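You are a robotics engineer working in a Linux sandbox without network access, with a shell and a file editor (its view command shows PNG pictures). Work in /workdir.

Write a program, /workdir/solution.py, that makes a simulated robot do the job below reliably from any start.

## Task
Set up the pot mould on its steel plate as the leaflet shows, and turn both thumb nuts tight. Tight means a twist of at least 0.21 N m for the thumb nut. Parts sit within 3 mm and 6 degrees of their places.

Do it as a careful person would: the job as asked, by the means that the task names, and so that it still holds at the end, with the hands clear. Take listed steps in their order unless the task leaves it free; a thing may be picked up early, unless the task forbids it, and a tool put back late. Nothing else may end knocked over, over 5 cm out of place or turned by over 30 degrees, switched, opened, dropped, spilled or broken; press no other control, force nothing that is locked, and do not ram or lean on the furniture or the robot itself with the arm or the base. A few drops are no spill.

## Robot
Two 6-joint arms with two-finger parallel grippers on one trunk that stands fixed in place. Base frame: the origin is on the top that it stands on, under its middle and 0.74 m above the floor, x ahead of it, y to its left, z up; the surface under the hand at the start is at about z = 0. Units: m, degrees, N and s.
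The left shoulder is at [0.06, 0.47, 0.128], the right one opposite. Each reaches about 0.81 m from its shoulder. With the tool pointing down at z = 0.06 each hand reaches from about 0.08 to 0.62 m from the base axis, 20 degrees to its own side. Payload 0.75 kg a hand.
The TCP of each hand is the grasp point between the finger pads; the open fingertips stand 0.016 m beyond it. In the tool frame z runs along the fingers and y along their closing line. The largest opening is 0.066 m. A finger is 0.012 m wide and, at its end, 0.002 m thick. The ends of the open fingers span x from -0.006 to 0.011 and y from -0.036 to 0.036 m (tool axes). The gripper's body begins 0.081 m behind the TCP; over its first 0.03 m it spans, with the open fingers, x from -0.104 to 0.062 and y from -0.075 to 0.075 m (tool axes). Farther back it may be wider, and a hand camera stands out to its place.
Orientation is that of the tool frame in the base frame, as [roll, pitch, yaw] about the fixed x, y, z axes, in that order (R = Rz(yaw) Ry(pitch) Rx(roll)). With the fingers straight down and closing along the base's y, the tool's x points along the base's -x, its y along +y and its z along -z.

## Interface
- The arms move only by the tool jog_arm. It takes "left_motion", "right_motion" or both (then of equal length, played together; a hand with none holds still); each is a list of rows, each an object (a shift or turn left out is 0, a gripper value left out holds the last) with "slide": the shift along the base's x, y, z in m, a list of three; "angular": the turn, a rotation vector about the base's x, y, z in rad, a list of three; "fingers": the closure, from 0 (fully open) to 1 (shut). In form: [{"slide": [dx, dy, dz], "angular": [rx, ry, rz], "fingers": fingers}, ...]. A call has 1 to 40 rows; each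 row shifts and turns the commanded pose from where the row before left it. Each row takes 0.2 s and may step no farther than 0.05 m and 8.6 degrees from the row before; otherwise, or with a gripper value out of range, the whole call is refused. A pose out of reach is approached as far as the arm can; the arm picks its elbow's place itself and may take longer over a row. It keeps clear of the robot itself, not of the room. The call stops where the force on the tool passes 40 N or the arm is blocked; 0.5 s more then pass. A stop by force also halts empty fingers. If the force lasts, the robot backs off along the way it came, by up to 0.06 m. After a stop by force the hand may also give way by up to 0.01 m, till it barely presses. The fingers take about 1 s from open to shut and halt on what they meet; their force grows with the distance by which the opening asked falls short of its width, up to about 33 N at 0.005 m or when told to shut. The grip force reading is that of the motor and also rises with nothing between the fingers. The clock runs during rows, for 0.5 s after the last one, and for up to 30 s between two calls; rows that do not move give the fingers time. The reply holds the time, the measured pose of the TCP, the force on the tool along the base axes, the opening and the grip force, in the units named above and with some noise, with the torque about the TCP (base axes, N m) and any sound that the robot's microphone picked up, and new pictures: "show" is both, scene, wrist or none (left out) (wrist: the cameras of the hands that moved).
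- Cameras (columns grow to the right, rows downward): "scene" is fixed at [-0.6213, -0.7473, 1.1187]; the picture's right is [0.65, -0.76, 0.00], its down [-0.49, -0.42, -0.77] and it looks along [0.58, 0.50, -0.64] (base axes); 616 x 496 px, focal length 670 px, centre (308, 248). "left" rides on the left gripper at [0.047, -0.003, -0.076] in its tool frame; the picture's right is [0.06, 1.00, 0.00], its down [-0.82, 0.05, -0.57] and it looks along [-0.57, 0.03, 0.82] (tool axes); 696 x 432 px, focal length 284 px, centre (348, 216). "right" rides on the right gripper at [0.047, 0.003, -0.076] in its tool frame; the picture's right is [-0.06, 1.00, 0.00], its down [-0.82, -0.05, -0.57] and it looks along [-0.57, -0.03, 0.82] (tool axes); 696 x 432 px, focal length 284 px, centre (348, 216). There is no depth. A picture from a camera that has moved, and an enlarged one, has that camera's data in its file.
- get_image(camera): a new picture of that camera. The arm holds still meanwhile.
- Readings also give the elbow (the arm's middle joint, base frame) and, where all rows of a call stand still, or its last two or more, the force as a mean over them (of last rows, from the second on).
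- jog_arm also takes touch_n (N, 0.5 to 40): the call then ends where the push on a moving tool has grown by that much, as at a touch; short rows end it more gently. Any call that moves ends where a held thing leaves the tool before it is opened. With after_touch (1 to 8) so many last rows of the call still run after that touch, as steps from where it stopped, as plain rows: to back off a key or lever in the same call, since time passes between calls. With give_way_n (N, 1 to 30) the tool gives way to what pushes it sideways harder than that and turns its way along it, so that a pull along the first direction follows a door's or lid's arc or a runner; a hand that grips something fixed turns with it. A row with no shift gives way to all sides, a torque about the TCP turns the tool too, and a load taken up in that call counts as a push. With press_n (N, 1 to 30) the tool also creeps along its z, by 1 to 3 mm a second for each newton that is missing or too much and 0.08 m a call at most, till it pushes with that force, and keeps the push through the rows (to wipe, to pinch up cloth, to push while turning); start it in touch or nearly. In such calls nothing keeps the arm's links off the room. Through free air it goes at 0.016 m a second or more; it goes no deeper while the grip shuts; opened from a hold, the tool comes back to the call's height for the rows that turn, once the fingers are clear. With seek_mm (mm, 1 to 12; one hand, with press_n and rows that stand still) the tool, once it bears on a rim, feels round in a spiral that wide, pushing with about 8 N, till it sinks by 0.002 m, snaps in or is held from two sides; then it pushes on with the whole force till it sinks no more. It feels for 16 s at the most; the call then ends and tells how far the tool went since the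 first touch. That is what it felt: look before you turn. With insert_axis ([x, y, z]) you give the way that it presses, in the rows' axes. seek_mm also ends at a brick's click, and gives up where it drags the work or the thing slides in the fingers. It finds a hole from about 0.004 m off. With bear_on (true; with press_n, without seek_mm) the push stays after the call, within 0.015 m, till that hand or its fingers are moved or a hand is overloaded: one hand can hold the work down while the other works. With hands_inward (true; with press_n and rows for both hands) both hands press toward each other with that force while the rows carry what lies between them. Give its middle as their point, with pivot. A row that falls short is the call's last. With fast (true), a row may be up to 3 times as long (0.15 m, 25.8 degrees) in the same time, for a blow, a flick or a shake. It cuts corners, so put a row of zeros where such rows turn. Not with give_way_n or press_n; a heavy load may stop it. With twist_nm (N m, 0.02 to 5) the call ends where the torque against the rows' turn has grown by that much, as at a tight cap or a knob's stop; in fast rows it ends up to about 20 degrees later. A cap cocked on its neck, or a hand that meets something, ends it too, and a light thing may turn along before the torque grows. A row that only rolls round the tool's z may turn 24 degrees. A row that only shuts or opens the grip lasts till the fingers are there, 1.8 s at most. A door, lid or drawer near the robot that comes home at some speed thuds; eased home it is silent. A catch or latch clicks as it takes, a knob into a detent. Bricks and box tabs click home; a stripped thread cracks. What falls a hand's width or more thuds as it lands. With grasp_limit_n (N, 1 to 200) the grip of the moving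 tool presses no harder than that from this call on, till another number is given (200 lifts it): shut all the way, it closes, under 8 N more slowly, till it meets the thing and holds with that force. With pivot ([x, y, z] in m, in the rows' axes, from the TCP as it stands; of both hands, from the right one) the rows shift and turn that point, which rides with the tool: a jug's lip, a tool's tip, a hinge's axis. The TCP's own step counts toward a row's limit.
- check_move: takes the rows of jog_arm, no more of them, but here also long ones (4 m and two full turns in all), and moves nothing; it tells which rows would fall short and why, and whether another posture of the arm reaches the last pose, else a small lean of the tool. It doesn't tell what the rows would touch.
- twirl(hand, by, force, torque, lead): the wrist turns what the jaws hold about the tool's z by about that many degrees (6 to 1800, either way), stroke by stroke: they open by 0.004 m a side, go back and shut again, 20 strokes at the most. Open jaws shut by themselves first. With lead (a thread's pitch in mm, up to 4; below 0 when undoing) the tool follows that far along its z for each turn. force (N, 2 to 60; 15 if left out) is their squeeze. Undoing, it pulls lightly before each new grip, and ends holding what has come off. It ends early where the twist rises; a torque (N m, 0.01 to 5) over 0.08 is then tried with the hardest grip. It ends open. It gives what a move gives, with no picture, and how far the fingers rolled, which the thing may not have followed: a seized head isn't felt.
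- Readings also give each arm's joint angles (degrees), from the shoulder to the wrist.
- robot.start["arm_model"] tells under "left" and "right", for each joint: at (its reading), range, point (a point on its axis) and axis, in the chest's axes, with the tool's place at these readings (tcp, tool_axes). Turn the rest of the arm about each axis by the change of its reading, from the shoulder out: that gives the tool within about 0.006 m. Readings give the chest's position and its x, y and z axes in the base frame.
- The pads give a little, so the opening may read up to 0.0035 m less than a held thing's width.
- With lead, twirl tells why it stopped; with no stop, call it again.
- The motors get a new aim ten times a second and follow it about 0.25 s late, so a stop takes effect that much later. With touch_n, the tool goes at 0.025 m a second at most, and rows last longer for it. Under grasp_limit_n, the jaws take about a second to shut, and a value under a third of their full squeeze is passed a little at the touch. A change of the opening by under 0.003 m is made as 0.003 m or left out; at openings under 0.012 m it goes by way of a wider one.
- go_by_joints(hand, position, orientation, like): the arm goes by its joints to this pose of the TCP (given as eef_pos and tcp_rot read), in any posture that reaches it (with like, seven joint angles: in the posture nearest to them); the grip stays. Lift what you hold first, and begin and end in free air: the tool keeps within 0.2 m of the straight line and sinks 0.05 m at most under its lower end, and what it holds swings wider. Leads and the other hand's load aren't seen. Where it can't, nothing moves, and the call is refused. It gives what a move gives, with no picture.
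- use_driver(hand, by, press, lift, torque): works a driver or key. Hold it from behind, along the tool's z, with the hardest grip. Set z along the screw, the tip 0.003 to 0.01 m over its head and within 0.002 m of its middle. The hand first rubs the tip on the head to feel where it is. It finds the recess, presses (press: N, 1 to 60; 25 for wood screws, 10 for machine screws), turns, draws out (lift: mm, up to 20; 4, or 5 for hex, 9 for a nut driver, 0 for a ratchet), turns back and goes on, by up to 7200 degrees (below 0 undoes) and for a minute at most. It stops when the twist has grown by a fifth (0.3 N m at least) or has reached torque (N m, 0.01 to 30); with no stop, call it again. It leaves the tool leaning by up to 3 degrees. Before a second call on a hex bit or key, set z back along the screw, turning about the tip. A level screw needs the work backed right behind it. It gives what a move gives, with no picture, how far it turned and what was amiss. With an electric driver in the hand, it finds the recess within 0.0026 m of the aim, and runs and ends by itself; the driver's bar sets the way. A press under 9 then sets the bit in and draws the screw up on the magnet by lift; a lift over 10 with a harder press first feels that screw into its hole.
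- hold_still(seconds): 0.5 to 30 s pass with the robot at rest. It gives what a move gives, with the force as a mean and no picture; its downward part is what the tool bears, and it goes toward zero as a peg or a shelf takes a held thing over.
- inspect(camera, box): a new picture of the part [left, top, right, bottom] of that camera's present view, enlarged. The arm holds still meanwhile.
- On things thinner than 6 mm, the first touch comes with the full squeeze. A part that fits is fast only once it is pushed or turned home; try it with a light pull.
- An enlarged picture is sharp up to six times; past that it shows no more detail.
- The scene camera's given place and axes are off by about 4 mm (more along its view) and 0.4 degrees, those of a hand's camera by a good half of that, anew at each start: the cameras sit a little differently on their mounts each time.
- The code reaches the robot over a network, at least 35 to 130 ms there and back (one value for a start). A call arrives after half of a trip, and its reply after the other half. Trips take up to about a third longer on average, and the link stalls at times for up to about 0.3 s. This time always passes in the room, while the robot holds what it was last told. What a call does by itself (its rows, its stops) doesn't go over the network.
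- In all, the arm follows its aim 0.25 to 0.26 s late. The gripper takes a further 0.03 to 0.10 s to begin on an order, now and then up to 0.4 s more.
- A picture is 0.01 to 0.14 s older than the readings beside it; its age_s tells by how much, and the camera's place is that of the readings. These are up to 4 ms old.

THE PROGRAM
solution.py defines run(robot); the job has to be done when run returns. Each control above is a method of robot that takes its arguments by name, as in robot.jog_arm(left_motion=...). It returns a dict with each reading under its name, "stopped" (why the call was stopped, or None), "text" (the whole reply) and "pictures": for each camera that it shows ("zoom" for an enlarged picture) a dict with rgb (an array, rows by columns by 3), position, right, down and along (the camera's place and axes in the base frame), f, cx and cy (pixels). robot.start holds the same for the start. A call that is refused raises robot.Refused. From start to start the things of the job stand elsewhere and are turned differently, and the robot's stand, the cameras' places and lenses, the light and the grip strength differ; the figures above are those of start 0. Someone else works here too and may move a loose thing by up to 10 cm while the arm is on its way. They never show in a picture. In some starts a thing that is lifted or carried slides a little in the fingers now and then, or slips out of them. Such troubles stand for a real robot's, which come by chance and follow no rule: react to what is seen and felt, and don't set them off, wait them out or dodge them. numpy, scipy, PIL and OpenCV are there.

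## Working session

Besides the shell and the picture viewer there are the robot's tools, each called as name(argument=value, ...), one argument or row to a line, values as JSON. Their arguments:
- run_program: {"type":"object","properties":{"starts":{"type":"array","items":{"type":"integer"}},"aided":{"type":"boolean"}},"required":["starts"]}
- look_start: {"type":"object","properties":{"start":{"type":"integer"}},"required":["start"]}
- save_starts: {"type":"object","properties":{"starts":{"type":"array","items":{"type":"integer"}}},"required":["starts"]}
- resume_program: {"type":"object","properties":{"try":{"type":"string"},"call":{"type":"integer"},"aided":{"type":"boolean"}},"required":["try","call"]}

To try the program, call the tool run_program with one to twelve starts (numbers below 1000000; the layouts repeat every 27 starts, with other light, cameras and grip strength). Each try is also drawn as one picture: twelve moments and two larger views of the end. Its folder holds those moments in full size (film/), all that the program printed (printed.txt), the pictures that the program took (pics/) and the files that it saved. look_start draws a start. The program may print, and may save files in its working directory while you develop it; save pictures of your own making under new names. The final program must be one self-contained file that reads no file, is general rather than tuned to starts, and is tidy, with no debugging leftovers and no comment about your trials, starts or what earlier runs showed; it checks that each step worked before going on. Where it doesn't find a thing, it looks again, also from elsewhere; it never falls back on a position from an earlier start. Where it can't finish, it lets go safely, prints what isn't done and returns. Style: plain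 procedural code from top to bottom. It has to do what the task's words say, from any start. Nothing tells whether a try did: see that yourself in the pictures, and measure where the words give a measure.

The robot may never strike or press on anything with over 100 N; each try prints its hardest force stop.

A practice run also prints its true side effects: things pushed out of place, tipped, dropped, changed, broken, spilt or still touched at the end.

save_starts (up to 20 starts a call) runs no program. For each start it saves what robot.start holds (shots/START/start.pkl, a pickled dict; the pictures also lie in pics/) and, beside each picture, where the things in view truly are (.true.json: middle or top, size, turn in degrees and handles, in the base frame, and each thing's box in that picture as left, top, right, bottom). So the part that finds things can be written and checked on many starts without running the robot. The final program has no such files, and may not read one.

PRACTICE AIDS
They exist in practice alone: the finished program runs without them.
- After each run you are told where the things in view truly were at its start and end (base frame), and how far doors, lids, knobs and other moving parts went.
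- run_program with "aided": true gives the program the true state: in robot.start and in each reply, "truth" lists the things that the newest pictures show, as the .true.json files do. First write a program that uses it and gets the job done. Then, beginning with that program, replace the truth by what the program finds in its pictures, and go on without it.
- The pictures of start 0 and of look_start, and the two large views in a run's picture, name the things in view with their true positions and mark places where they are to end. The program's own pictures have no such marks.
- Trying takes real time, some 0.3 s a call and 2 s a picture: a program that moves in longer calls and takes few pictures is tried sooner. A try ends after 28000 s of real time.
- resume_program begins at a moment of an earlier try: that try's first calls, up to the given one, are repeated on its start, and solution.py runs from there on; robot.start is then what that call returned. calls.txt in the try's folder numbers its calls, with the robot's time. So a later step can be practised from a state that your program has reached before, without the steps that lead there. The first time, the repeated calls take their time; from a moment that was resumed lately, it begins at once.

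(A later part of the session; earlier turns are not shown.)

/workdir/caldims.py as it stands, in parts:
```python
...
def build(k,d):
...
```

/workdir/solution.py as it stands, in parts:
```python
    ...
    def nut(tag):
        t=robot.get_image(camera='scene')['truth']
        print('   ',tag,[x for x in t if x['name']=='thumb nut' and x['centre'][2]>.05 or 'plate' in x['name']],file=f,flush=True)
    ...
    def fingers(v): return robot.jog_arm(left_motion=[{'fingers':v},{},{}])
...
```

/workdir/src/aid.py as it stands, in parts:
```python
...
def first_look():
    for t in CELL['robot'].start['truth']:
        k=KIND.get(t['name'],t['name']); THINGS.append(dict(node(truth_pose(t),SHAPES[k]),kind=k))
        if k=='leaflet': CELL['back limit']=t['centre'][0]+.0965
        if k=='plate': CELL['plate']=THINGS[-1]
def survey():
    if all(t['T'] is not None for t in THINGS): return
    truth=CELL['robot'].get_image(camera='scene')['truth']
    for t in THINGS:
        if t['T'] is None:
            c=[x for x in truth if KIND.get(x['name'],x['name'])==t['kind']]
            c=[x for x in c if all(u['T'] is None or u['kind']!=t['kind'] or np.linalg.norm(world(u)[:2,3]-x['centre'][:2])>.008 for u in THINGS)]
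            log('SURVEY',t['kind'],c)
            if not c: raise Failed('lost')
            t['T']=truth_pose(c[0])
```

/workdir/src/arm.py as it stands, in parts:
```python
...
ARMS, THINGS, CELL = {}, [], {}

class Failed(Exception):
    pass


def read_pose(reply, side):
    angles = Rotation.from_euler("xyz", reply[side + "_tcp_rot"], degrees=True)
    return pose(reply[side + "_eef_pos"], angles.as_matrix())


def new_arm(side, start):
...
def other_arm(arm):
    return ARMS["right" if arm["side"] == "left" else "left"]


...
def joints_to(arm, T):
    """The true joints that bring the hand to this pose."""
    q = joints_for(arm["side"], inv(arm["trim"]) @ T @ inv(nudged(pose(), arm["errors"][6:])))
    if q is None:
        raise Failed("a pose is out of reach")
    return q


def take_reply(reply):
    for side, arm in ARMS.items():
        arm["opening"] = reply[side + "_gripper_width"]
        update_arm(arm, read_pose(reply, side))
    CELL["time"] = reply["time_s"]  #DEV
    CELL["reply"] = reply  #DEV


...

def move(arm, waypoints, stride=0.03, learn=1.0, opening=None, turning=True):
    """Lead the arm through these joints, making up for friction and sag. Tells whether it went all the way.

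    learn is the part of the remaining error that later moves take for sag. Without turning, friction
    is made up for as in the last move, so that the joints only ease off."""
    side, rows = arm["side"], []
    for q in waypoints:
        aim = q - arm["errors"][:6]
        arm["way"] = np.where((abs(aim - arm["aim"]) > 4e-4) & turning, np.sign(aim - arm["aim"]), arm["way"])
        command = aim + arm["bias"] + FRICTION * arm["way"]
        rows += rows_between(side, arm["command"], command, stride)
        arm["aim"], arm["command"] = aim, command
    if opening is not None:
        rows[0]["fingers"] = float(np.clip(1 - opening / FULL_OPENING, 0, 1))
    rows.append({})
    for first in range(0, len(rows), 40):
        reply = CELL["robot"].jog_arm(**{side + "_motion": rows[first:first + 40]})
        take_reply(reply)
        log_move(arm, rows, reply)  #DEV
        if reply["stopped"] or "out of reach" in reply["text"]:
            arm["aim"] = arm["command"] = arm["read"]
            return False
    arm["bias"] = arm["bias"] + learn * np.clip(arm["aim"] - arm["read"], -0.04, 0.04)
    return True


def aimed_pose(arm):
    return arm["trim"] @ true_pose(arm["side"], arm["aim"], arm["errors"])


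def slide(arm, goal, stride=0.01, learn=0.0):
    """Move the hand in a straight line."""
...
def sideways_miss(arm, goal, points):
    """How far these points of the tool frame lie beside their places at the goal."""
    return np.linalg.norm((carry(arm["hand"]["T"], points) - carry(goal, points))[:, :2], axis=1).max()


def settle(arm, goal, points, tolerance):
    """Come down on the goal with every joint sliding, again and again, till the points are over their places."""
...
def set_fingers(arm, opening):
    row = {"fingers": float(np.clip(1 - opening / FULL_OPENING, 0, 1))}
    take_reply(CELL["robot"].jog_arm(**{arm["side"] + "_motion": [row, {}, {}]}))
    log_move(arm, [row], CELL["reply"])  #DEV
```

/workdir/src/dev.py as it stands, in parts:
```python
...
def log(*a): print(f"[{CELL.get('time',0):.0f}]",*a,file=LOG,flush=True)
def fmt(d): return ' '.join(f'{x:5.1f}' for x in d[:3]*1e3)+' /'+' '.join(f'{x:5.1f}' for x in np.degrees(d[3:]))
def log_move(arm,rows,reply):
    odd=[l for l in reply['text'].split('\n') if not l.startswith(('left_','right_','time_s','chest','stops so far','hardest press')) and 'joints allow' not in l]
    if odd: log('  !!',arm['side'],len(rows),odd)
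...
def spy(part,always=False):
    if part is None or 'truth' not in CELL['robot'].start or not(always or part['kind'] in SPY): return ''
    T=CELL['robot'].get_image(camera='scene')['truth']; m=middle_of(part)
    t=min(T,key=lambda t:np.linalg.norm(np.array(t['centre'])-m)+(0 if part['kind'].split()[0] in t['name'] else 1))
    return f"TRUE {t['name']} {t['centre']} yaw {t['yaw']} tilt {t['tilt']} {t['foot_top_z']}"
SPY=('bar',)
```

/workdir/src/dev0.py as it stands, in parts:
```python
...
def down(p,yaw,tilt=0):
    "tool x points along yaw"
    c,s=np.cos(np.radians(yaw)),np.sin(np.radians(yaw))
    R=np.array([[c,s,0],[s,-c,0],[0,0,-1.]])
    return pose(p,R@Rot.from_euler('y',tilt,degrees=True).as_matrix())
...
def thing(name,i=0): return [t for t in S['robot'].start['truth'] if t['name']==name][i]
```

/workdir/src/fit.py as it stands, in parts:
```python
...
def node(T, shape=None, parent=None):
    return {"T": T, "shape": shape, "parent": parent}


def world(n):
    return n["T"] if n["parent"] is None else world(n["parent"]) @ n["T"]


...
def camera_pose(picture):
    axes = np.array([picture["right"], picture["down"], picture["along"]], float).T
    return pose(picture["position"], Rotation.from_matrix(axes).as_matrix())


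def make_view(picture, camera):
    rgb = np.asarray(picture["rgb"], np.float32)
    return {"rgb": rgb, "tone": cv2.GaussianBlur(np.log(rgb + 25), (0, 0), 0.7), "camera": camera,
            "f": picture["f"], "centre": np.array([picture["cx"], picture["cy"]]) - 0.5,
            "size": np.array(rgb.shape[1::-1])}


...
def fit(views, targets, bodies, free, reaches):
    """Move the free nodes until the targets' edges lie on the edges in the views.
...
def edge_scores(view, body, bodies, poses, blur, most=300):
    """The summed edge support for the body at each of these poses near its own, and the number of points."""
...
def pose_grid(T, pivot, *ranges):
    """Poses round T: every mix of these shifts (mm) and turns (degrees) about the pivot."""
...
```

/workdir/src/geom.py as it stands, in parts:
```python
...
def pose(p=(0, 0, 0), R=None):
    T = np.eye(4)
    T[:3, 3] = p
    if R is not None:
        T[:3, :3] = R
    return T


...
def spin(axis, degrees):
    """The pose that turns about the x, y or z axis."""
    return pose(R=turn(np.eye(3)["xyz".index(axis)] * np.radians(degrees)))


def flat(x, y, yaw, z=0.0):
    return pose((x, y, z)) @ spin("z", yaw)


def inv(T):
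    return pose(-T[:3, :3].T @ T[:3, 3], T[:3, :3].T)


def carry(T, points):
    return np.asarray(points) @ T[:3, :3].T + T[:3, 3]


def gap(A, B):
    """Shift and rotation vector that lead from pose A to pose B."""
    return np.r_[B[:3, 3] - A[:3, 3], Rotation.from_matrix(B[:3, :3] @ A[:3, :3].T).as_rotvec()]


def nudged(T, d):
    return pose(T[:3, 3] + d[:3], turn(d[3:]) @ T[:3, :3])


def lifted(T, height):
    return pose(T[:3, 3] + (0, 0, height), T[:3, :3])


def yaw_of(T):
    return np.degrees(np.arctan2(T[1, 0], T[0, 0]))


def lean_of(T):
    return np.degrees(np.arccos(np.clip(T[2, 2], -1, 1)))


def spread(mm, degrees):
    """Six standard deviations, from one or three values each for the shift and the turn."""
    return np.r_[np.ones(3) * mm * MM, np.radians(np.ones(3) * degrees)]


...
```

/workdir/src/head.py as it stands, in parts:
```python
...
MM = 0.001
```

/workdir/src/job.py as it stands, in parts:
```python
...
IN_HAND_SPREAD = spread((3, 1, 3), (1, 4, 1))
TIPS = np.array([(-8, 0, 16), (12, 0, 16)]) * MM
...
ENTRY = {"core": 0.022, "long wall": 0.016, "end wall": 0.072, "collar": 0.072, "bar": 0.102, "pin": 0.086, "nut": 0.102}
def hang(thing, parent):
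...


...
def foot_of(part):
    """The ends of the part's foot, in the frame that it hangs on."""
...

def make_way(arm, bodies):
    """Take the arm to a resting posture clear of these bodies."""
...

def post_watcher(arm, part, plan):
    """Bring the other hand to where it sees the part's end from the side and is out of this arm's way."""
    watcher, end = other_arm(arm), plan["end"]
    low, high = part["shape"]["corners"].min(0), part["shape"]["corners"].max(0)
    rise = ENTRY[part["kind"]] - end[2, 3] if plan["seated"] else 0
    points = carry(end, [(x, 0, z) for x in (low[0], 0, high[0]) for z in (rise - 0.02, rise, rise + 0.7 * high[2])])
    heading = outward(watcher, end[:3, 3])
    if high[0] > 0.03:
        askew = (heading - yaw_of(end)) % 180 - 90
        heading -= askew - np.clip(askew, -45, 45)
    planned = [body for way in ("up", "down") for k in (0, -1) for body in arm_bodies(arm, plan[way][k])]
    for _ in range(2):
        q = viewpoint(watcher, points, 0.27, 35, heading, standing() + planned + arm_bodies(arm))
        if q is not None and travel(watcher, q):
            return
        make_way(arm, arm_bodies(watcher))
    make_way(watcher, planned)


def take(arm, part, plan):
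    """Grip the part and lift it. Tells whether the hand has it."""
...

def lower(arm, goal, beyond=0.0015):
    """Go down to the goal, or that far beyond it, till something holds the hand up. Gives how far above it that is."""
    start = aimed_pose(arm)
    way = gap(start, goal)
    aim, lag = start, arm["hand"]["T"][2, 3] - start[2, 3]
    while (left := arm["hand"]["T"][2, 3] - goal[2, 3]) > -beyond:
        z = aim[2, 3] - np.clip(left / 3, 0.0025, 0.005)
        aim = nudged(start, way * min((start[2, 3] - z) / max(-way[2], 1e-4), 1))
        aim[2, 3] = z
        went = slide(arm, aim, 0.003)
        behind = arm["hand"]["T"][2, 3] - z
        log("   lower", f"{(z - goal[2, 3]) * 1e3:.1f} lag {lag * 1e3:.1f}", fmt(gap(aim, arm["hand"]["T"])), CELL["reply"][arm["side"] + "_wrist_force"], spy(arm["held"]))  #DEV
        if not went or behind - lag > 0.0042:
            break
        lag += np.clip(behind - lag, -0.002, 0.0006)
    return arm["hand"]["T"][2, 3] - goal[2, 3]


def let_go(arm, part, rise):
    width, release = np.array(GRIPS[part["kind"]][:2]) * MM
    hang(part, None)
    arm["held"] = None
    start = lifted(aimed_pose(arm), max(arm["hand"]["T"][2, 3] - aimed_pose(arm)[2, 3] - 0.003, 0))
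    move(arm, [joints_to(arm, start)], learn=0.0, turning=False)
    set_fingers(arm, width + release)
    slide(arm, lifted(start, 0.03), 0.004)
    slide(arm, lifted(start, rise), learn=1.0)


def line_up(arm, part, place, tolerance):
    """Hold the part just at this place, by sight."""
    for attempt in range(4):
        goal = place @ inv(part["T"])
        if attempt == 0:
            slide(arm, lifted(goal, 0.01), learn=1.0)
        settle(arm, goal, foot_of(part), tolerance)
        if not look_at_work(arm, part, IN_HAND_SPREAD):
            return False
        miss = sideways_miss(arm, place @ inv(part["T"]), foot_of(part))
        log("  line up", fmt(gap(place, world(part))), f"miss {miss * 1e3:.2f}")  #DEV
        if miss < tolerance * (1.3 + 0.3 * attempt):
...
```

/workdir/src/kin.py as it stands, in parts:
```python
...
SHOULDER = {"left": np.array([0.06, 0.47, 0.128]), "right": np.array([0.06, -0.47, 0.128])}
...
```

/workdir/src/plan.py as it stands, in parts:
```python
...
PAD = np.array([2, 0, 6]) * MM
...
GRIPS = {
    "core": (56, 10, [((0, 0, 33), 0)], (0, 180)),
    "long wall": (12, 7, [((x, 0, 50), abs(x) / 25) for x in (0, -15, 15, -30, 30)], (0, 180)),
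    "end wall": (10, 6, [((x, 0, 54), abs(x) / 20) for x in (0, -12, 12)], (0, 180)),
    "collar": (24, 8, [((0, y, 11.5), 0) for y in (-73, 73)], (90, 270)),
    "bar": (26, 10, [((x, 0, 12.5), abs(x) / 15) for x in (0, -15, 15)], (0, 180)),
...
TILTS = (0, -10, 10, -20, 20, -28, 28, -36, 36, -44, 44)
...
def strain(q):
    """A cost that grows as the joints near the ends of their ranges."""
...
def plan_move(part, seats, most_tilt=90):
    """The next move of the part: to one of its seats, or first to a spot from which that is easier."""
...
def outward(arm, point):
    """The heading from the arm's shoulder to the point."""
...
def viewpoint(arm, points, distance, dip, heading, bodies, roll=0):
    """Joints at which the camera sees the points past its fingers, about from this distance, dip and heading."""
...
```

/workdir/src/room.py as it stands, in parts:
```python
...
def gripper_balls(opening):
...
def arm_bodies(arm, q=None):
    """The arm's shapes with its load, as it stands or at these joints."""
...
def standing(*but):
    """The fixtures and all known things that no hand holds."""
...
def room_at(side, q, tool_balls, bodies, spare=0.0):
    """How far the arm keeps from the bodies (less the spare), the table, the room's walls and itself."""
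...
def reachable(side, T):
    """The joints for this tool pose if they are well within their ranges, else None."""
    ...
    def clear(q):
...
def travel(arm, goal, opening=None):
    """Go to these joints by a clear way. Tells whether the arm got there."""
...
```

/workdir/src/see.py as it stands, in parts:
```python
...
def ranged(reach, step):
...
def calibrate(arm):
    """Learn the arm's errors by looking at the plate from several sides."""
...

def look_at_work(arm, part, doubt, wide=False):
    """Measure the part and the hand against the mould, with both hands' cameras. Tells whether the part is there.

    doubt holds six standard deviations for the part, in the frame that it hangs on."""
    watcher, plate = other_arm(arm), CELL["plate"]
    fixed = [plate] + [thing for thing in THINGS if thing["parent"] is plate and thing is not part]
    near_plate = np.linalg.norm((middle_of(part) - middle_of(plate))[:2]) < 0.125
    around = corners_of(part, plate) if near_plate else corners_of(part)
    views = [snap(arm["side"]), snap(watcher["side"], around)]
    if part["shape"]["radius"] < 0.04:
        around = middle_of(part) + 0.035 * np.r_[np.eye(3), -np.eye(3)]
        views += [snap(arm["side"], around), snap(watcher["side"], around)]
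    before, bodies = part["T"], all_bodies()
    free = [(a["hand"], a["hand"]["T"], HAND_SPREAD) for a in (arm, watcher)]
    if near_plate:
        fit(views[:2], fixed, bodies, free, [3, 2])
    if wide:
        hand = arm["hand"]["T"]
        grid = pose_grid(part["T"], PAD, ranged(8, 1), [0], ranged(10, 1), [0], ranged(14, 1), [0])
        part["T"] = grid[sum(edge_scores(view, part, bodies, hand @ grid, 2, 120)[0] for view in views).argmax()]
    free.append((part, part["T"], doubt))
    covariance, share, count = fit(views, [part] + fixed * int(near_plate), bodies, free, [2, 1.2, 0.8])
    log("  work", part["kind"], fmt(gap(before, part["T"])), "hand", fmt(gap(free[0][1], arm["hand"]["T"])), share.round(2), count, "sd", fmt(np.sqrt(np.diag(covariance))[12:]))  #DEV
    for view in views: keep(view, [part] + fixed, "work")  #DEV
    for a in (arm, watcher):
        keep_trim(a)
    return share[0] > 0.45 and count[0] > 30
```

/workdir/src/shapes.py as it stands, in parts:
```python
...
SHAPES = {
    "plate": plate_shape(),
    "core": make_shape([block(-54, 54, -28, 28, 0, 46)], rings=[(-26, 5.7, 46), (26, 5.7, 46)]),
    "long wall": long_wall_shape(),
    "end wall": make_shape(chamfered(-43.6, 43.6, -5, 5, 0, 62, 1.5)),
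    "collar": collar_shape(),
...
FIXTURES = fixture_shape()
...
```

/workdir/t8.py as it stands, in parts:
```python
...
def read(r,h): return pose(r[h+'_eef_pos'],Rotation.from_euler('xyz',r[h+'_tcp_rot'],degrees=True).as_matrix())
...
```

```bash
cd /workdir; python3 - <<'E'
import re
s=open('src/arm.py').read()
s=s.replace('''class Failed(Exception):
    pass
''','''class Failed(Exception):
    """The job can't be finished."""


class Dropped(Exception):
    """A part has left the fingers."""
''')
s=s.replace('''    CELL["time"] = reply["time_s"]  #DEV
    CELL["reply"] = reply  #DEV
''','''        arm["twist"] = read_pose(reply, side)[:3, 2] @ reply[side + "_torque"]
    CELL["time"] = reply["time_s"]  #DEV
    CELL["reply"] = reply  #DEV
''')
s=s.replace("opening=None, turning=True):","opening=None, turning=True, **stops):")
s=s.replace('''jog_arm(**{side + "_motion": rows[first:first + 40]})''','''jog_arm(**{side + "_motion": rows[first:first + 40]}, **stops)''')
s=s.replace('''        if reply["stopped"] or "out of reach" in reply["text"]:
            arm["aim"] = arm["command"] = arm["read"]
            return False
''','''        if reply["stopped"] or "out of reach" in reply["text"]:
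            arm["aim"] = arm["command"] = arm["read"]
            if arm["held"]:
                set_fingers(arm, 0)
            return False
''')
s=s.replace('''    log_move(arm, [row], CELL["reply"])  #DEV
''','''    log_move(arm, [row], CELL["reply"])  #DEV
    if arm["held"] and arm["opening"] < 0.003:
        raise Dropped(arm)
''')
s=s.replace('''    arm["bias"] = arm["bias"] + learn''','''    if arm["held"] and arm["opening"] < 0.003:
        raise Dropped(arm)
    arm["bias"] = arm["bias"] + learn''')
open('src/arm.py','w').write(s)

s=open('src/see.py').read()
s=s.replace('''def look_at_work(arm, part, doubt, wide=False):
    """Measure the part and the hand against the mould, with both hands' cameras. Tells whether the part is there.

    doubt holds six standard deviations for the part, in the frame that it hangs on."""''','''def look_at_work(arm, part, doubt, guesses=None):
    """Measure the part and the hand against the mould, with both hands' cameras. Tells whether the part is there.

    doubt holds six standard deviations for the part, and guesses poses to try, in the frame that it hangs on."""''')
s=s.replace('''    if wide:
        hand = arm["hand"]["T"]
        grid = pose_grid(part["T"], PAD, ranged(8, 1), [0], ranged(10, 1), [0], ranged(14, 1), [0])
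        part["T"] = grid[sum(edge_scores(view, part, bodies, hand @ grid, 2, 120)[0] for view in views).argmax()]
''','''    if guesses is not None:
        frame = world(part) @ inv(before)
        part["T"] = guesses[sum(edge_scores(view, part, bodies, frame @ guesses, 2, 120)[0] for view in views).argmax()]
''')
open('src/see.py','w').write(s)

s=open('src/job.py').read()
i=s.index('def lower('); 
s=s[:i]+'''def lower(arm, goal, beyond=0.0015):
    """Go down to the goal, or that far beyond it, till something holds the hand up. Gives how far above it that is."""
    start = aimed_pose(arm)
    way = gap(start, goal)
    aim, lag = start, arm["hand"]["T"][2, 3] - start[2, 3]
    while (left := arm["hand"]["T"][2, 3] - goal[2, 3]) > -beyond:
        z = aim[2, 3] - np.clip(left / 3, 0.0025, 0.005)
        aim = nudged(start, way * min((start[2, 3] - z) / max(-way[2], 1e-4), 1))
        aim[2, 3] = z
        went = slide(arm, aim, 0.003)
        behind = arm["hand"]["T"][2, 3] - z
        log("   lower", f"{(z - goal[2, 3]) * 1e3:.1f} lag {lag * 1e3:.1f}", fmt(gap(aim, arm["hand"]["T"])), CELL["reply"][arm["side"] + "_wrist_force"], spy(arm["held"]))  #DEV
        if not went or behind - lag > (0.0042 if left < 0.003 else 0.006):
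            break
        lag += np.clip(behind - lag, -0.001, 0.0005)
    return arm["hand"]["T"][2, 3] - goal[2, 3]


def ease_off(arm):
    """Stop pressing down."""
    aim = aimed_pose(arm)
    aim = lifted(aim, max(arm["hand"]["T"][2, 3] - aim[2, 3] - 0.003, 0))
    move(arm, [joints_to(arm, aim)], learn=0.0, turning=False)
    return aim


def let_go(arm, part, rise):
    width, release = np.array(GRIPS[part["kind"]][:2]) * MM
    hang(part, None)
    arm["held"] = None
    start = ease_off(arm)
    set_fingers(arm, width + release)
    slide(arm, lifted(start, 0.03), 0.004)
    slide(arm, lifted(start, rise), learn=1.0)


def look_in_hand(arm, part):
    guesses = pose_grid(part["T"], PAD, ranged(8, 1), [0], ranged(10, 1), [0], ranged(14, 1), [0])
    return look_at_work(arm, part, IN_HAND_SPREAD, guesses)


def line_up(arm, part, place, tolerance):
    """Hold the part just at this place, by sight."""
    slide(arm, lifted(place @ inv(part["T"]), 0.01), learn=1.0)
    for attempt in range(4):
        settle(arm, place @ inv(part["T"]), foot_of(part), tolerance)
        if not look_at_work(arm, part, IN_HAND_SPREAD):
            look_in_hand(arm, part)
        miss = sideways_miss(arm, place @ inv(part["T"]), foot_of(part))
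        log("  line up", fmt(gap(place, world(part))), f"miss {miss * 1e3:.2f}")  #DEV
        if miss < tolerance * (1.3 + 0.3 * attempt):
            break


def sits_at(part, place):
    """Whether the part is well within the limits of this place."""
    off = gap(pose(), inv(place) @ world(part))
    if part["kind"] == "nut":
        return np.hypot(*off[:2]) < 0.003 and off[2] < 0.004 and np.hypot(*off[3:5]) < 0.15
    if part["kind"] == "pin":
        off[5] = 0
    reach = min(part["shape"]["radius"] * np.linalg.norm(off[3:5]), 0.003)
    return np.linalg.norm(off[:3]) < 0.0022 and np.linalg.norm(off[3:]) < 0.06 and off[2] + reach < 0.0035


def put(arm, part, plan):
    """Carry the part to the plan's end and set it there."""
    end, kind = plan["end"], part["kind"]
    if not travel(arm, plan["down"][-1]):
        raise Failed(f"no clear way to carry the {kind}")
    look_in_hand(arm, part)
    entry = ENTRY[kind] if plan["seated"] else 0.0
    inward = pose((0, 0.001 * (kind == "long wall" and plan["seated"]), 0))
    for _ in range(4):
        line_up(arm, part, lifted(end, entry + 0.004 - end[2, 3]) @ inward, 0.0005 if plan["seated"] else 0.002)
        goal = end @ inv(part["T"])
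        if kind == "long wall" and plan["seated"]:
            if lower(arm, end @ inward @ inv(part["T"]), -0.003) < 0.0035:
                slide(arm, lifted(goal, aimed_pose(arm)[2, 3] - goal[2, 3]), 0.002)
        short = lower(arm, goal)
        log("  short", round(short * 1e3, 1))  #DEV
        ease_off(arm)
        look_in_hand(arm, part)
        log("  held at", fmt(gap(pose(), inv(end) @ world(part))))  #DEV
        if not plan["seated"] or sits_at(part, end):
            break
        slide(arm, lifted(aimed_pose(arm), entry + 0.014 - world(part)[2, 3]), 0.004)
        look_in_hand(arm, part)
    let_go(arm, part, 0.012 * (len(plan["down"]) - 1))
    heights = np.arange(0, (world(part)[2, 3] - end[2, 3]) / MM + 3)
    guesses = end @ pose_grid(pose(), np.zeros(3), ranged(2, 1), ranged(2, 1), heights, [0], ranged(4, 1), [0])
    seen = look_at_work(arm, part, spread(2, 2), guesses)
    log("  RESULT", kind, seen, sits_at(part, end), fmt(gap(pose(), inv(end) @ part["T"])), spy(part, True))  #DEV
    if not seen:
        part["T"] = None
    elif plan["seated"] and sits_at(part, end):
        hang(part, CELL["plate"])


# ---------------------------------------------------------------- turning a nut

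NUT_SEAT, THREAD_PITCH, NUT_OPENING = 0.086, 0.00125, 0.046
NUT_TWIST = 0.36


def hand_on_nut(nut, heading, tilt, height):
    middle = np.r_[world(nut)[:2, 3], height + (16 + 0.02 * abs(tilt)) * MM]
    return pose(middle) @ spin("z", heading) @ spin("y", tilt) @ spin("x", 180) @ pose((0, 0, -PAD[2]))


def plan_strokes(nut):
    """The hand, its tilt and the range of its headings for turning the nut."""
    bodies, gripper, options = standing(nut), gripper_balls(NUT_OPENING), []
    for side, tilt in itertools.product(ARMS, TILTS):
        sweep = []
        for heading in range(0, 720, 5):
            low, high = (reachable(side, hand_on_nut(nut, heading, tilt, NUT_SEAT + rise)) for rise in (0, 0.04))
            usable = low is not None and high is not None and room_at(side, low, gripper, bodies) > 0.002
            if sweep and (not usable or abs(low - sweep[-1][1]).max() > 0.5):
                span = sweep[-1][0] - sweep[0][0]
                if span >= 50:
                    cost = (tilt / 25) ** 2 + 2 / (span // 45) + np.mean([strain(q) for _, q in sweep])
                    options.append((cost, side, tilt, sweep[0][0], sweep[-1][0]))
                sweep = []
            sweep += [(heading, low)] * usable
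    if not options:
        raise Failed("no hand can turn the nut")
    return min(options)[1:]


def tighten(nut):
    """Turn the nut down its stud, stroke by stroke, till the wrist feels it tight."""
    side, tilt, last, first = plan_strokes(nut)
    arm, running = ARMS[side], [0.1]
    log("PLAN tighten", side, tilt, last, first)  #DEV

    def swing(start, stop, height, stride, **stops):
        shares = np.linspace(0, 1, int(abs(stop - start) / 10) + 2)[1:]
        sink = THREAD_PITCH * max(start - stop, 0) / 360
        poses = [hand_on_nut(nut, start + (stop - start) * k, tilt, max(height - sink * k, NUT_SEAT) - 0.001) for k in shares]
        return move(arm, [joints_to(arm, T) for T in poses], stride, 0.0, **stops)

    def flat_at(heading):
        return first - (first - heading) % 45

    above = reachable(side, hand_on_nut(nut, (first + last) / 2, tilt, NUT_SEAT + 0.04))
    sweep = [reachable(side, hand_on_nut(nut, heading, tilt, NUT_SEAT)) for heading in range(last, first + 1, 5)]
    post_watcher(arm, nut, world(nut), 0, [above] + sweep[::5] + sweep[-1:])
    for _ in range(4):
        if not travel(arm, above, NUT_OPENING) or not look_at_nut(arm, nut):
            raise Failed("the nut can't be seen on its stud")
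        height, heading = world(nut)[2, 3], flat_at(yaw_of(world(nut)) + 22.5)
        swing((first + last) / 2, heading, NUT_SEAT + 0.04, 0.03)
        slide(arm, hand_on_nut(nut, heading, tilt, height + 0.03), learn=1.0)
        settle(arm, hand_on_nut(nut, heading, tilt, height + 0.018), TIPS, 0.0007)
        slide(arm, hand_on_nut(nut, heading, tilt, height), 0.004)
        turned, near, tight = 0, False, False
        while not tight and turned < 3000:
            set_fingers(arm, 0)
            width, start = arm["opening"], heading
            if abs(width - GRIPS["nut"][0] * MM + 0.001) > 0.002:
                break
            if near:
                while not tight and heading - 2 >= max(last, start - 40):
                    swing(heading, heading - 2, height, 0.012)
                    heading -= 2
                    tight = -arm["twist"] > np.median(running) + NUT_TWIST or arm["opening"] > width + 0.0004
                    log("   twist", round(heading), round(-arm["twist"], 2), arm["opening"], fmt(gap(hand_on_nut(nut, heading, tilt, height), arm["hand"]["T"])), spy(nut))  #DEV
                near = False
            else:
                near = not swing(heading, last, height, 0.012, twist_nm=0.15)
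                running += [-arm["twist"]] * (not near)
                heading = last + (yaw_of(arm["hand"]["T"]) - last + 10) % 360 - 10
                log("   stroke", round(start), round(heading), near, round(-arm["twist"], 2), arm["opening"], fmt(gap(hand_on_nut(nut, heading, tilt, height), arm["hand"]["T"])), spy(nut))  #DEV
            turned += max(start - heading, 20)
            height = max(height - THREAD_PITCH * (start - heading) / 360, NUT_SEAT)
            set_fingers(arm, NUT_OPENING)
            if not tight:
                swing(heading, flat_at(heading), height, 0.03)
                heading = flat_at(heading)
        set_fingers(arm, NUT_OPENING)
        slide(arm, hand_on_nut(nut, heading, tilt, NUT_SEAT + 0.04), 0.004)
        nut["T"] = inv(CELL["plate"]["T"]) @ flat(*world(nut)[:2, 3], heading - 22.5, height)
        seen = look_at_nut(arm, nut)
        log("  RESULT tighten", tight, seen, fmt(gap(pose(), nut["T"])), spy(nut, True))  #DEV
        if tight and seen and world(nut)[2, 3] < NUT_SEAT + 0.0012:
            nut["tight"] = True
            return
    raise Failed("a nut doesn't come tight")


def look_at_nut(arm, nut):
    guesses = pose_grid(nut["T"], nut["T"][:3, 3], [0], [0], ranged(8, 1), [0], [0], ranged(21, 3))
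    return look_at_work(arm, nut, spread((0.5, 0.5, 2), (1, 1, 4)), guesses)


# ---------------------------------------------------------------- the job

ORDER = ("core", "long wall", "end wall", "collar", "bar", "pin", "nut")


def seats_for(kind):
    """The free seats for this kind, in the base frame."""
    seats = {"core": [flat(0, 0, yaw, 0.01) for yaw in (0, 180)],
             "long wall": [spin("z", yaw) @ flat(0, -0.0466, 0, 0.01) for yaw in (0, 180)],
             "end wall": [flat(x, 0, yaw, 0.01) for x in (-0.066, 0.066) for yaw in (90, 270)],
             "collar": [flat(0, 0, yaw, 0.0395) for yaw in (0, 180)],
             "bar": [flat(0, 0, yaw, 0.072) for yaw in (0, 180)],
             "pin": [flat(x, 0, yaw, 0.0435) for x in (-0.026, 0.026) for yaw in range(0, 360, 30)],
             "nut": [flat(x, 0, yaw, 0.094) for x in (-0.108, 0.108) for yaw in range(0, 360, 45)]}[kind]
    taken = [thing["T"] for thing in THINGS if thing["kind"] == kind and thing["parent"] is CELL["plate"]]
    return [CELL["plate"]["T"] @ seat for seat in seats if all(np.linalg.norm(gap(seat, T)[:2]) > 0.02 for T in taken)]


def install(parts):
    """Make the next move that brings one of these parts to its seat."""
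    kind = parts[0]["kind"]
    plans = [(plan_move(part, seats_for(kind)), part) for part in parts]
    plans = [(plan, part) for plan, part in plans if plan]
    if not plans:
        raise Failed(f"no hand can bring the {kind} to its seat")
    plan, part = min(plans, key=lambda pair: pair[0]["cost"])
    arm = ARMS[plan["side"]]
    log("PLAN", kind, plan["side"], "seated" if plan["seated"] else "transfer", f"tilt {180 - lean_of(plan['grip']):.0f} cost {plan['cost']:.1f}", world(part)[:3, 3].round(3), plan["end"][:3, 3].round(3))  #DEV
    rise = ENTRY[kind] - plan["end"][2, 3] if plan["seated"] else 0
    post_watcher(arm, part, plan["end"], rise, [plan[way][k] for way in ("up", "down") for k in (0, -1)])
    if take(arm, part, plan):
        put(arm, part, plan)


def assemble():
    for _ in range(40):
        checkpoint()  #DEV
        if any(thing["T"] is None for thing in THINGS):
            survey()
        loose = [thing for kind in ORDER for thing in THINGS if thing["kind"] == kind and thing["parent"] is None]
        slack = [thing for thing in THINGS if thing["kind"] == "nut" and thing["parent"] and not thing.get("tight")]
        try:
            if slack:
                tighten(slack[0])
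            elif loose:
                install([thing for thing in loose if thing["kind"] == loose[0]["kind"]])
            else:
                return
        except Dropped as drop:
            arm = drop.args[0]
            log("DROP", arm["held"]["kind"], world(arm["held"])[:3, 3].round(3))  #DEV
            arm["held"].update(T=None, parent=None)
            arm["held"] = None
    raise Failed("the parts don't stay in their seats")


def run(robot):
    start = robot.start
    THINGS.clear()
    CELL.update({"robot": robot, "fixtures": node(pose(), FIXTURES), "floor": 0.12, "sightings": []})
    ARMS.update({side: new_arm(side, start) for side in SHOULDER})
    cameras = {"scene": node(camera_pose(start["pictures"]["scene"])), **{side: ARMS[side]["camera"] for side in ARMS}}
    CELL["lenses"] = {name: make_view(start["pictures"][name], cameras[name]) for name in cameras}
    try:
        first_look()
        for arm in ARMS.values():
            make_way(other_arm(arm), arm_bodies(arm))
            calibrate(arm)
        log("calibrated", CELL["misfit"], CELL["plate"]["T"][:3, 3].round(4), yaw_of(CELL["plate"]["T"]), [np.degrees(a["errors"][:6]).round(1) for a in ARMS.values()])  #DEV
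        survey()
        CELL["floor"] = 0.0
        assemble()
    except Failed as trouble:
        print("Not done:", trouble)
'''
old=s[s.index('def post_watcher'):s.index('    for _ in range(2):\n        q = viewpoint(watcher')]
new='''def post_watcher(arm, part, end, rise, postures):
    """Bring the other hand to where it sees the part's end from the side and is clear of these postures of the arm."""
    watcher = other_arm(arm)
    low, high = part["shape"]["corners"].min(0), part["shape"]["corners"].max(0)
    points = carry(end, [(x, 0, z) for x in (low[0], 0, high[0]) for z in (rise - 0.02, rise, rise + 0.7 * high[2])])
    heading = outward(watcher, end[:3, 3])
    if high[0] > 0.03:
        askew = (heading - yaw_of(end)) % 180 - 90
        heading -= askew - np.clip(askew, -45, 45)
    planned = [body for q in postures for body in arm_bodies(arm, q)]
'''
s=s.replace(old,new)
open('src/job.py','w').write(s)

s=open('src/dev.py').read()
s=s.replace("SPY=('bar',)","SPY=('nut',)")
s+='''
class Counting:
    def __init__(s,r,n=0): s.r=r; s.n=n; s.start=r.start; s.Refused=r.Refused
    def __getattr__(s,name):
        def call(**k):
            s.n+=1; return getattr(s.r,name)(**k)
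        return call
def checkpoint():
    n=CELL['robot'].n; log('CK',n)
    cell={k:v for k,v in CELL.items() if k not in('robot','reply')}
    cell['lenses']={k:{a:b for a,b in v.items() if not isinstance(a,tuple) and a not in('rgb','tone')} for k,v in CELL['lenses'].items()}
    pickle.dump((ARMS,THINGS,cell),open(f'ck{n}.pkl','wb'))
_run=run
RESUME=None
def run(robot):
    t0=time.time()
    try:
        if RESUME is None: _run(Counting(robot))
        else:
            a,t,c=pickle.load(open(f'/workdir/{RESUME[0]}/ck{RESUME[1]}.pkl','rb'))
            ARMS.update(a); THINGS[:]=t; CELL.update(c); CELL['robot']=Counting(robot,RESUME[1])
            for x in THINGS: x['shape']=SHAPES[x['kind']]
            try: assemble()
            except Failed as e: print('Not done:',e); log('FAILED',e)
    finally:
        log('END real',round(time.time()-t0),'cpu',round(time.process_time()))
'''
open('src/dev.py','w').write(s)
s=open('src/aid.py').read()
s=s.replace("            if not c: raise Failed('lost')","            if not c or c[0]['tilt']>5: raise Failed('lost')")
open('src/aid.py','w').write(s)
E
cat > build.sh <<'E'
#!/bin/bash
# build.sh aid|dev [runs/NNN_startS call]
cd /workdir/src
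case $1 in
 aid) cat head.py geom.py fit.py shapes.py kin.py arm.py room.py plan.py see.py aid.py job.py dev.py > ../solution.py;;
 dev) cat head.py geom.py fit.py shapes.py kin.py arm.py room.py plan.py see.py find.py job.py dev.py > ../solution.py;;
esac
[ -n "$2" ] && echo "RESUME=('$2',$3)" >> ../solution.py
python3 -m py_compile ../solution.py
E
./build.sh aid; nproc
```

```text
2
```

run_program(
  starts=[1,4,12,16],
  aided=true,
)

```text
start 1: the program ran to its end; ended at 425 s after 222 calls; force stops 0; side effects: none; picture: runs/017_start1/film.png
truly, at the start (base frame, m): mould plate middle [0.39, -0.051, 0.051], turned 94.0 degrees; mould core middle [0.098, -0.195, 0.023], turned 113.0 degrees; long wall middle [0.232, 0.206, 0.031], turned 95.0 degrees; end wall middle [0.338, 0.337, 0.031], turned -120.0 degrees; long wall middle [0.216, 0.018, 0.031], turned -95.0 degrees; end wall middle [0.29, 0.199, 0.031], turned -99.0 degrees; collar middle [0.401, -0.305, 0.006], turned -3.0 degrees; clamp bar middle [0.162, 0.054, 0.007], turned 95.0 degrees; drain pin middle [0.448, 0.183, 0.03], turned 77.0 degrees; drain pin middle [0.177, 0.292, 0.03], turned 164.0 degrees; thumb nut middle [0.316, 0.426, 0.009], turned 34.0 degrees; thumb nut middle [0.243, -0.193, 0.009], turned 52.0 degrees; pin holder middle [0.418, 0.305, 0.011], turned -90.0 degrees; leaflet middle [0.594, 0.25, 0.133], turned -90.0 degrees
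truly, at the end (base frame, m): mould plate middle [0.39, -0.051, 0.051], turned 94.0 degrees; mould core middle [0.39, -0.051, 0.033], turned 93.0 degrees; long wall middle [0.438, -0.047, 0.041], turned 93.0 degrees; end wall middle [0.386, 0.016, 0.041], turned -177.0 degrees; long wall middle [0.342, -0.053, 0.041], turned -86.0 degrees; end wall middle [0.29, 0.199, 0.031], turned -99.0 degrees; collar middle [0.401, -0.305, 0.006], turned -3.0 degrees; clamp bar middle [0.162, 0.054, 0.007], turned 95.0 degrees; drain pin middle [0.448, 0.183, 0.03], turned 77.0 degrees; drain pin middle [0.177, 0.292, 0.03], turned 164.0 degrees; thumb nut middle [0.316, 0.426, 0.009], turned 34.0 degrees; thumb nut middle [0.243, -0.193, 0.009], turned 52.0 degrees; pin holder middle [0.418, 0.305, 0.011], turned -90.0 degrees; leaflet middle [0.594, 0.25, 0.133], turned -90.0 degrees
Not done: no hand can bring the end wall to its seat

start 4: the program ran to its end; ended at 200 s after 107 calls; force stops 0; side effects: none; picture: runs/017_start4/film.png
truly, at the start (base frame, m): mould plate middle [0.288, 0.0, 0.051], turned -90.0 degrees; mould core middle [0.102, -0.18, 0.023], turned -29.0 degrees; long wall middle [0.104, 0.218, 0.031], turned -8.0 degrees; end wall middle [0.202, 0.352, 0.031], turned -89.0 degrees; long wall middle [0.317, 0.332, 0.031], turned 90.0 degrees; end wall middle [0.282, 0.229, 0.031], turned -90.0 degrees; collar middle [0.332, -0.293, 0.006], turned -20.0 degrees; clamp bar middle [0.127, 0.044, 0.007], turned 90.0 degrees; drain pin middle [0.521, 0.051, 0.03], turned -83.0 degrees; drain pin middle [0.366, 0.254, 0.03], turned 51.0 degrees; thumb nut middle [0.443, 0.052, 0.009], turned 76.0 degrees; thumb nut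 middle [0.395, 0.181, 0.009], turned -176.0 degrees; pin holder middle [0.368, 0.355, 0.011], turned -90.0 degrees; leaflet middle [0.547, 0.303, 0.133], turned -89.0 degrees
truly, at the end (base frame, m): mould plate middle [0.288, 0.0, 0.051], turned -90.0 degrees; mould core middle [0.288, 0.0, 0.033], turned -90.0 degrees; long wall middle [0.241, 0.0, 0.041], turned -90.0 degrees; end wall middle [0.202, 0.352, 0.031], turned -89.0 degrees; long wall middle [0.317, 0.332, 0.031], turned 90.0 degrees; end wall middle [0.282, 0.229, 0.031], turned -90.0 degrees; collar middle [0.332, -0.293, 0.006], turned -20.0 degrees; clamp bar middle [0.127, 0.044, 0.007], turned 90.0 degrees; drain pin middle [0.521, 0.051, 0.03], turned -83.0 degrees; drain pin middle [0.366, 0.254, 0.03], turned 51.0 degrees; thumb nut middle [0.443, 0.052, 0.009], turned 76.0 degrees; thumb nut middle [0.395, 0.181, 0.009], turned -176.0 degrees; pin holder middle [0.368, 0.355, 0.011], turned -90.0 degrees; leaflet middle [0.547, 0.303, 0.133], turned -89.0 degrees
Not done: no hand can bring the long wall to its seat

start 12: the program ran to its end; ended at 1476 s after 746 calls; force stops 0; side effects: none; picture: runs/017_start12/film.png
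truly, at the start (base frame, m): mould plate middle [0.396, -0.082, 0.051], turned 1.0 degrees; mould core middle [0.029, -0.233, 0.023], turned -18.0 degrees; long wall middle [0.06, 0.348, 0.031], turned -172.0 degrees; end wall middle [0.236, 0.323, 0.031], turned -97.0 degrees; long wall middle [0.196, 0.229, 0.031], turned 90.0 degrees; end wall middle [0.33, 0.061, 0.031], turned -102.0 degrees; collar middle [0.424, -0.324, 0.006], turned 18.0 degrees; clamp bar middle [0.105, -0.018, 0.007], turned -87.0 degrees; drain pin middle [-0.045, 0.238, 0.03], turned 15.0 degrees; drain pin middle [0.252, 0.062, 0.03], turned -134.0 degrees; thumb nut middle [0.143, 0.146, 0.009], turned -85.0 degrees; thumb nut middle [0.189, -0.192, 0.009], turned -118.0 degrees; pin holder middle [0.318, 0.305, 0.011], turned -90.0 degrees; leaflet middle [0.476, 0.308, 0.133], turned -91.0 degrees
truly, at the end (base frame, m): mould plate middle [0.396, -0.082, 0.051], turned 1.0 degrees; mould core middle [0.396, -0.082, 0.033], turned 2.0 degrees; long wall middle [0.06, 0.348, 0.031], turned -172.0 degrees; end wall middle [0.236, 0.323, 0.031], turned -97.0 degrees; long wall middle [0.397, -0.129, 0.041], turned 1.0 degrees; end wall middle [0.33, 0.061, 0.031], turned -102.0 degrees; collar middle [0.424, -0.324, 0.006], turned 18.0 degrees; clamp bar middle [0.105, -0.018, 0.007], turned -87.0 degrees; drain pin middle [-0.045, 0.238, 0.03], turned 15.0 degrees; drain pin middle [0.252, 0.062, 0.03], turned -134.0 degrees; thumb nut middle [0.143, 0.146, 0.009], turned -85.0 degrees; thumb nut middle [0.189, -0.192, 0.009], turned -118.0 degrees; pin holder middle [0.318, 0.305, 0.011], turned -90.0 degrees; leaflet middle [0.476, 0.308, 0.133], turned -91.0 degrees
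Not done: the parts don't stay in their seats

start 16: the program ran to its end; ended at 640 s after 289 calls; force stops 0; side effects: none; picture: runs/017_start16/film.png
truly, at the start (base frame, m): mould plate middle [0.182, -0.065, 0.051], turned -93.0 degrees; mould core middle [0.046, -0.282, 0.023], turned -90.0 degrees; long wall middle [-0.106, 0.24, 0.031], turned 110.0 degrees; end wall middle [0.084, 0.262, 0.031], turned -87.0 degrees; long wall middle [0.048, 0.192, 0.031], turned 94.0 degrees; end wall middle [0.229, 0.147, 0.031], turned -92.0 degrees; collar middle [0.296, -0.339, 0.006], turned 48.0 degrees; clamp bar middle [-0.128, -0.27, 0.007], turned 113.0 degrees; drain pin middle [0.002, 0.309, 0.03], turned 101.0 degrees; drain pin middle [0.168, 0.353, 0.03], turned 135.0 degrees; thumb nut middle [0.317, 0.051, 0.009], turned 136.0 degrees; thumb nut middle [0.325, -0.054, 0.009], turned 51.0 degrees; leaflet middle [0.365, 0.309, 0.133], turned -94.0 degrees; pin holder middle [0.218, 0.305, 0.011], turned -90.0 degrees
truly, at the end (base frame, m): mould plate middle [0.182, -0.065, 0.051], turned -93.0 degrees; mould core middle [0.182, -0.065, 0.033], turned -93.0 degrees; long wall middle [0.134, -0.063, 0.041], turned -93.0 degrees; end wall middle [0.119, 0.15, 0.031], turned -90.0 degrees; long wall middle [0.23, -0.068, 0.041], turned 87.0 degrees; end wall middle [0.186, 0.0, 0.041], turned -3.0 degrees; collar middle [0.296, -0.339, 0.006], turned 48.0 degrees; clamp bar middle [-0.128, -0.27, 0.007], turned 113.0 degrees; drain pin middle [0.002, 0.309, 0.03], turned 101.0 degrees; drain pin middle [0.168, 0.353, 0.03], turned 135.0 degrees; thumb nut middle [0.317, 0.051, 0.009], turned 136.0 degrees; thumb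 nut middle [0.325, -0.054, 0.009], turned 51.0 degrees; leaflet middle [0.365, 0.309, 0.133], turned -94.0 degrees; pin holder middle [0.218, 0.305, 0.011], turned -90.0 degrees
Not done: the parts don't stay in their seats
```

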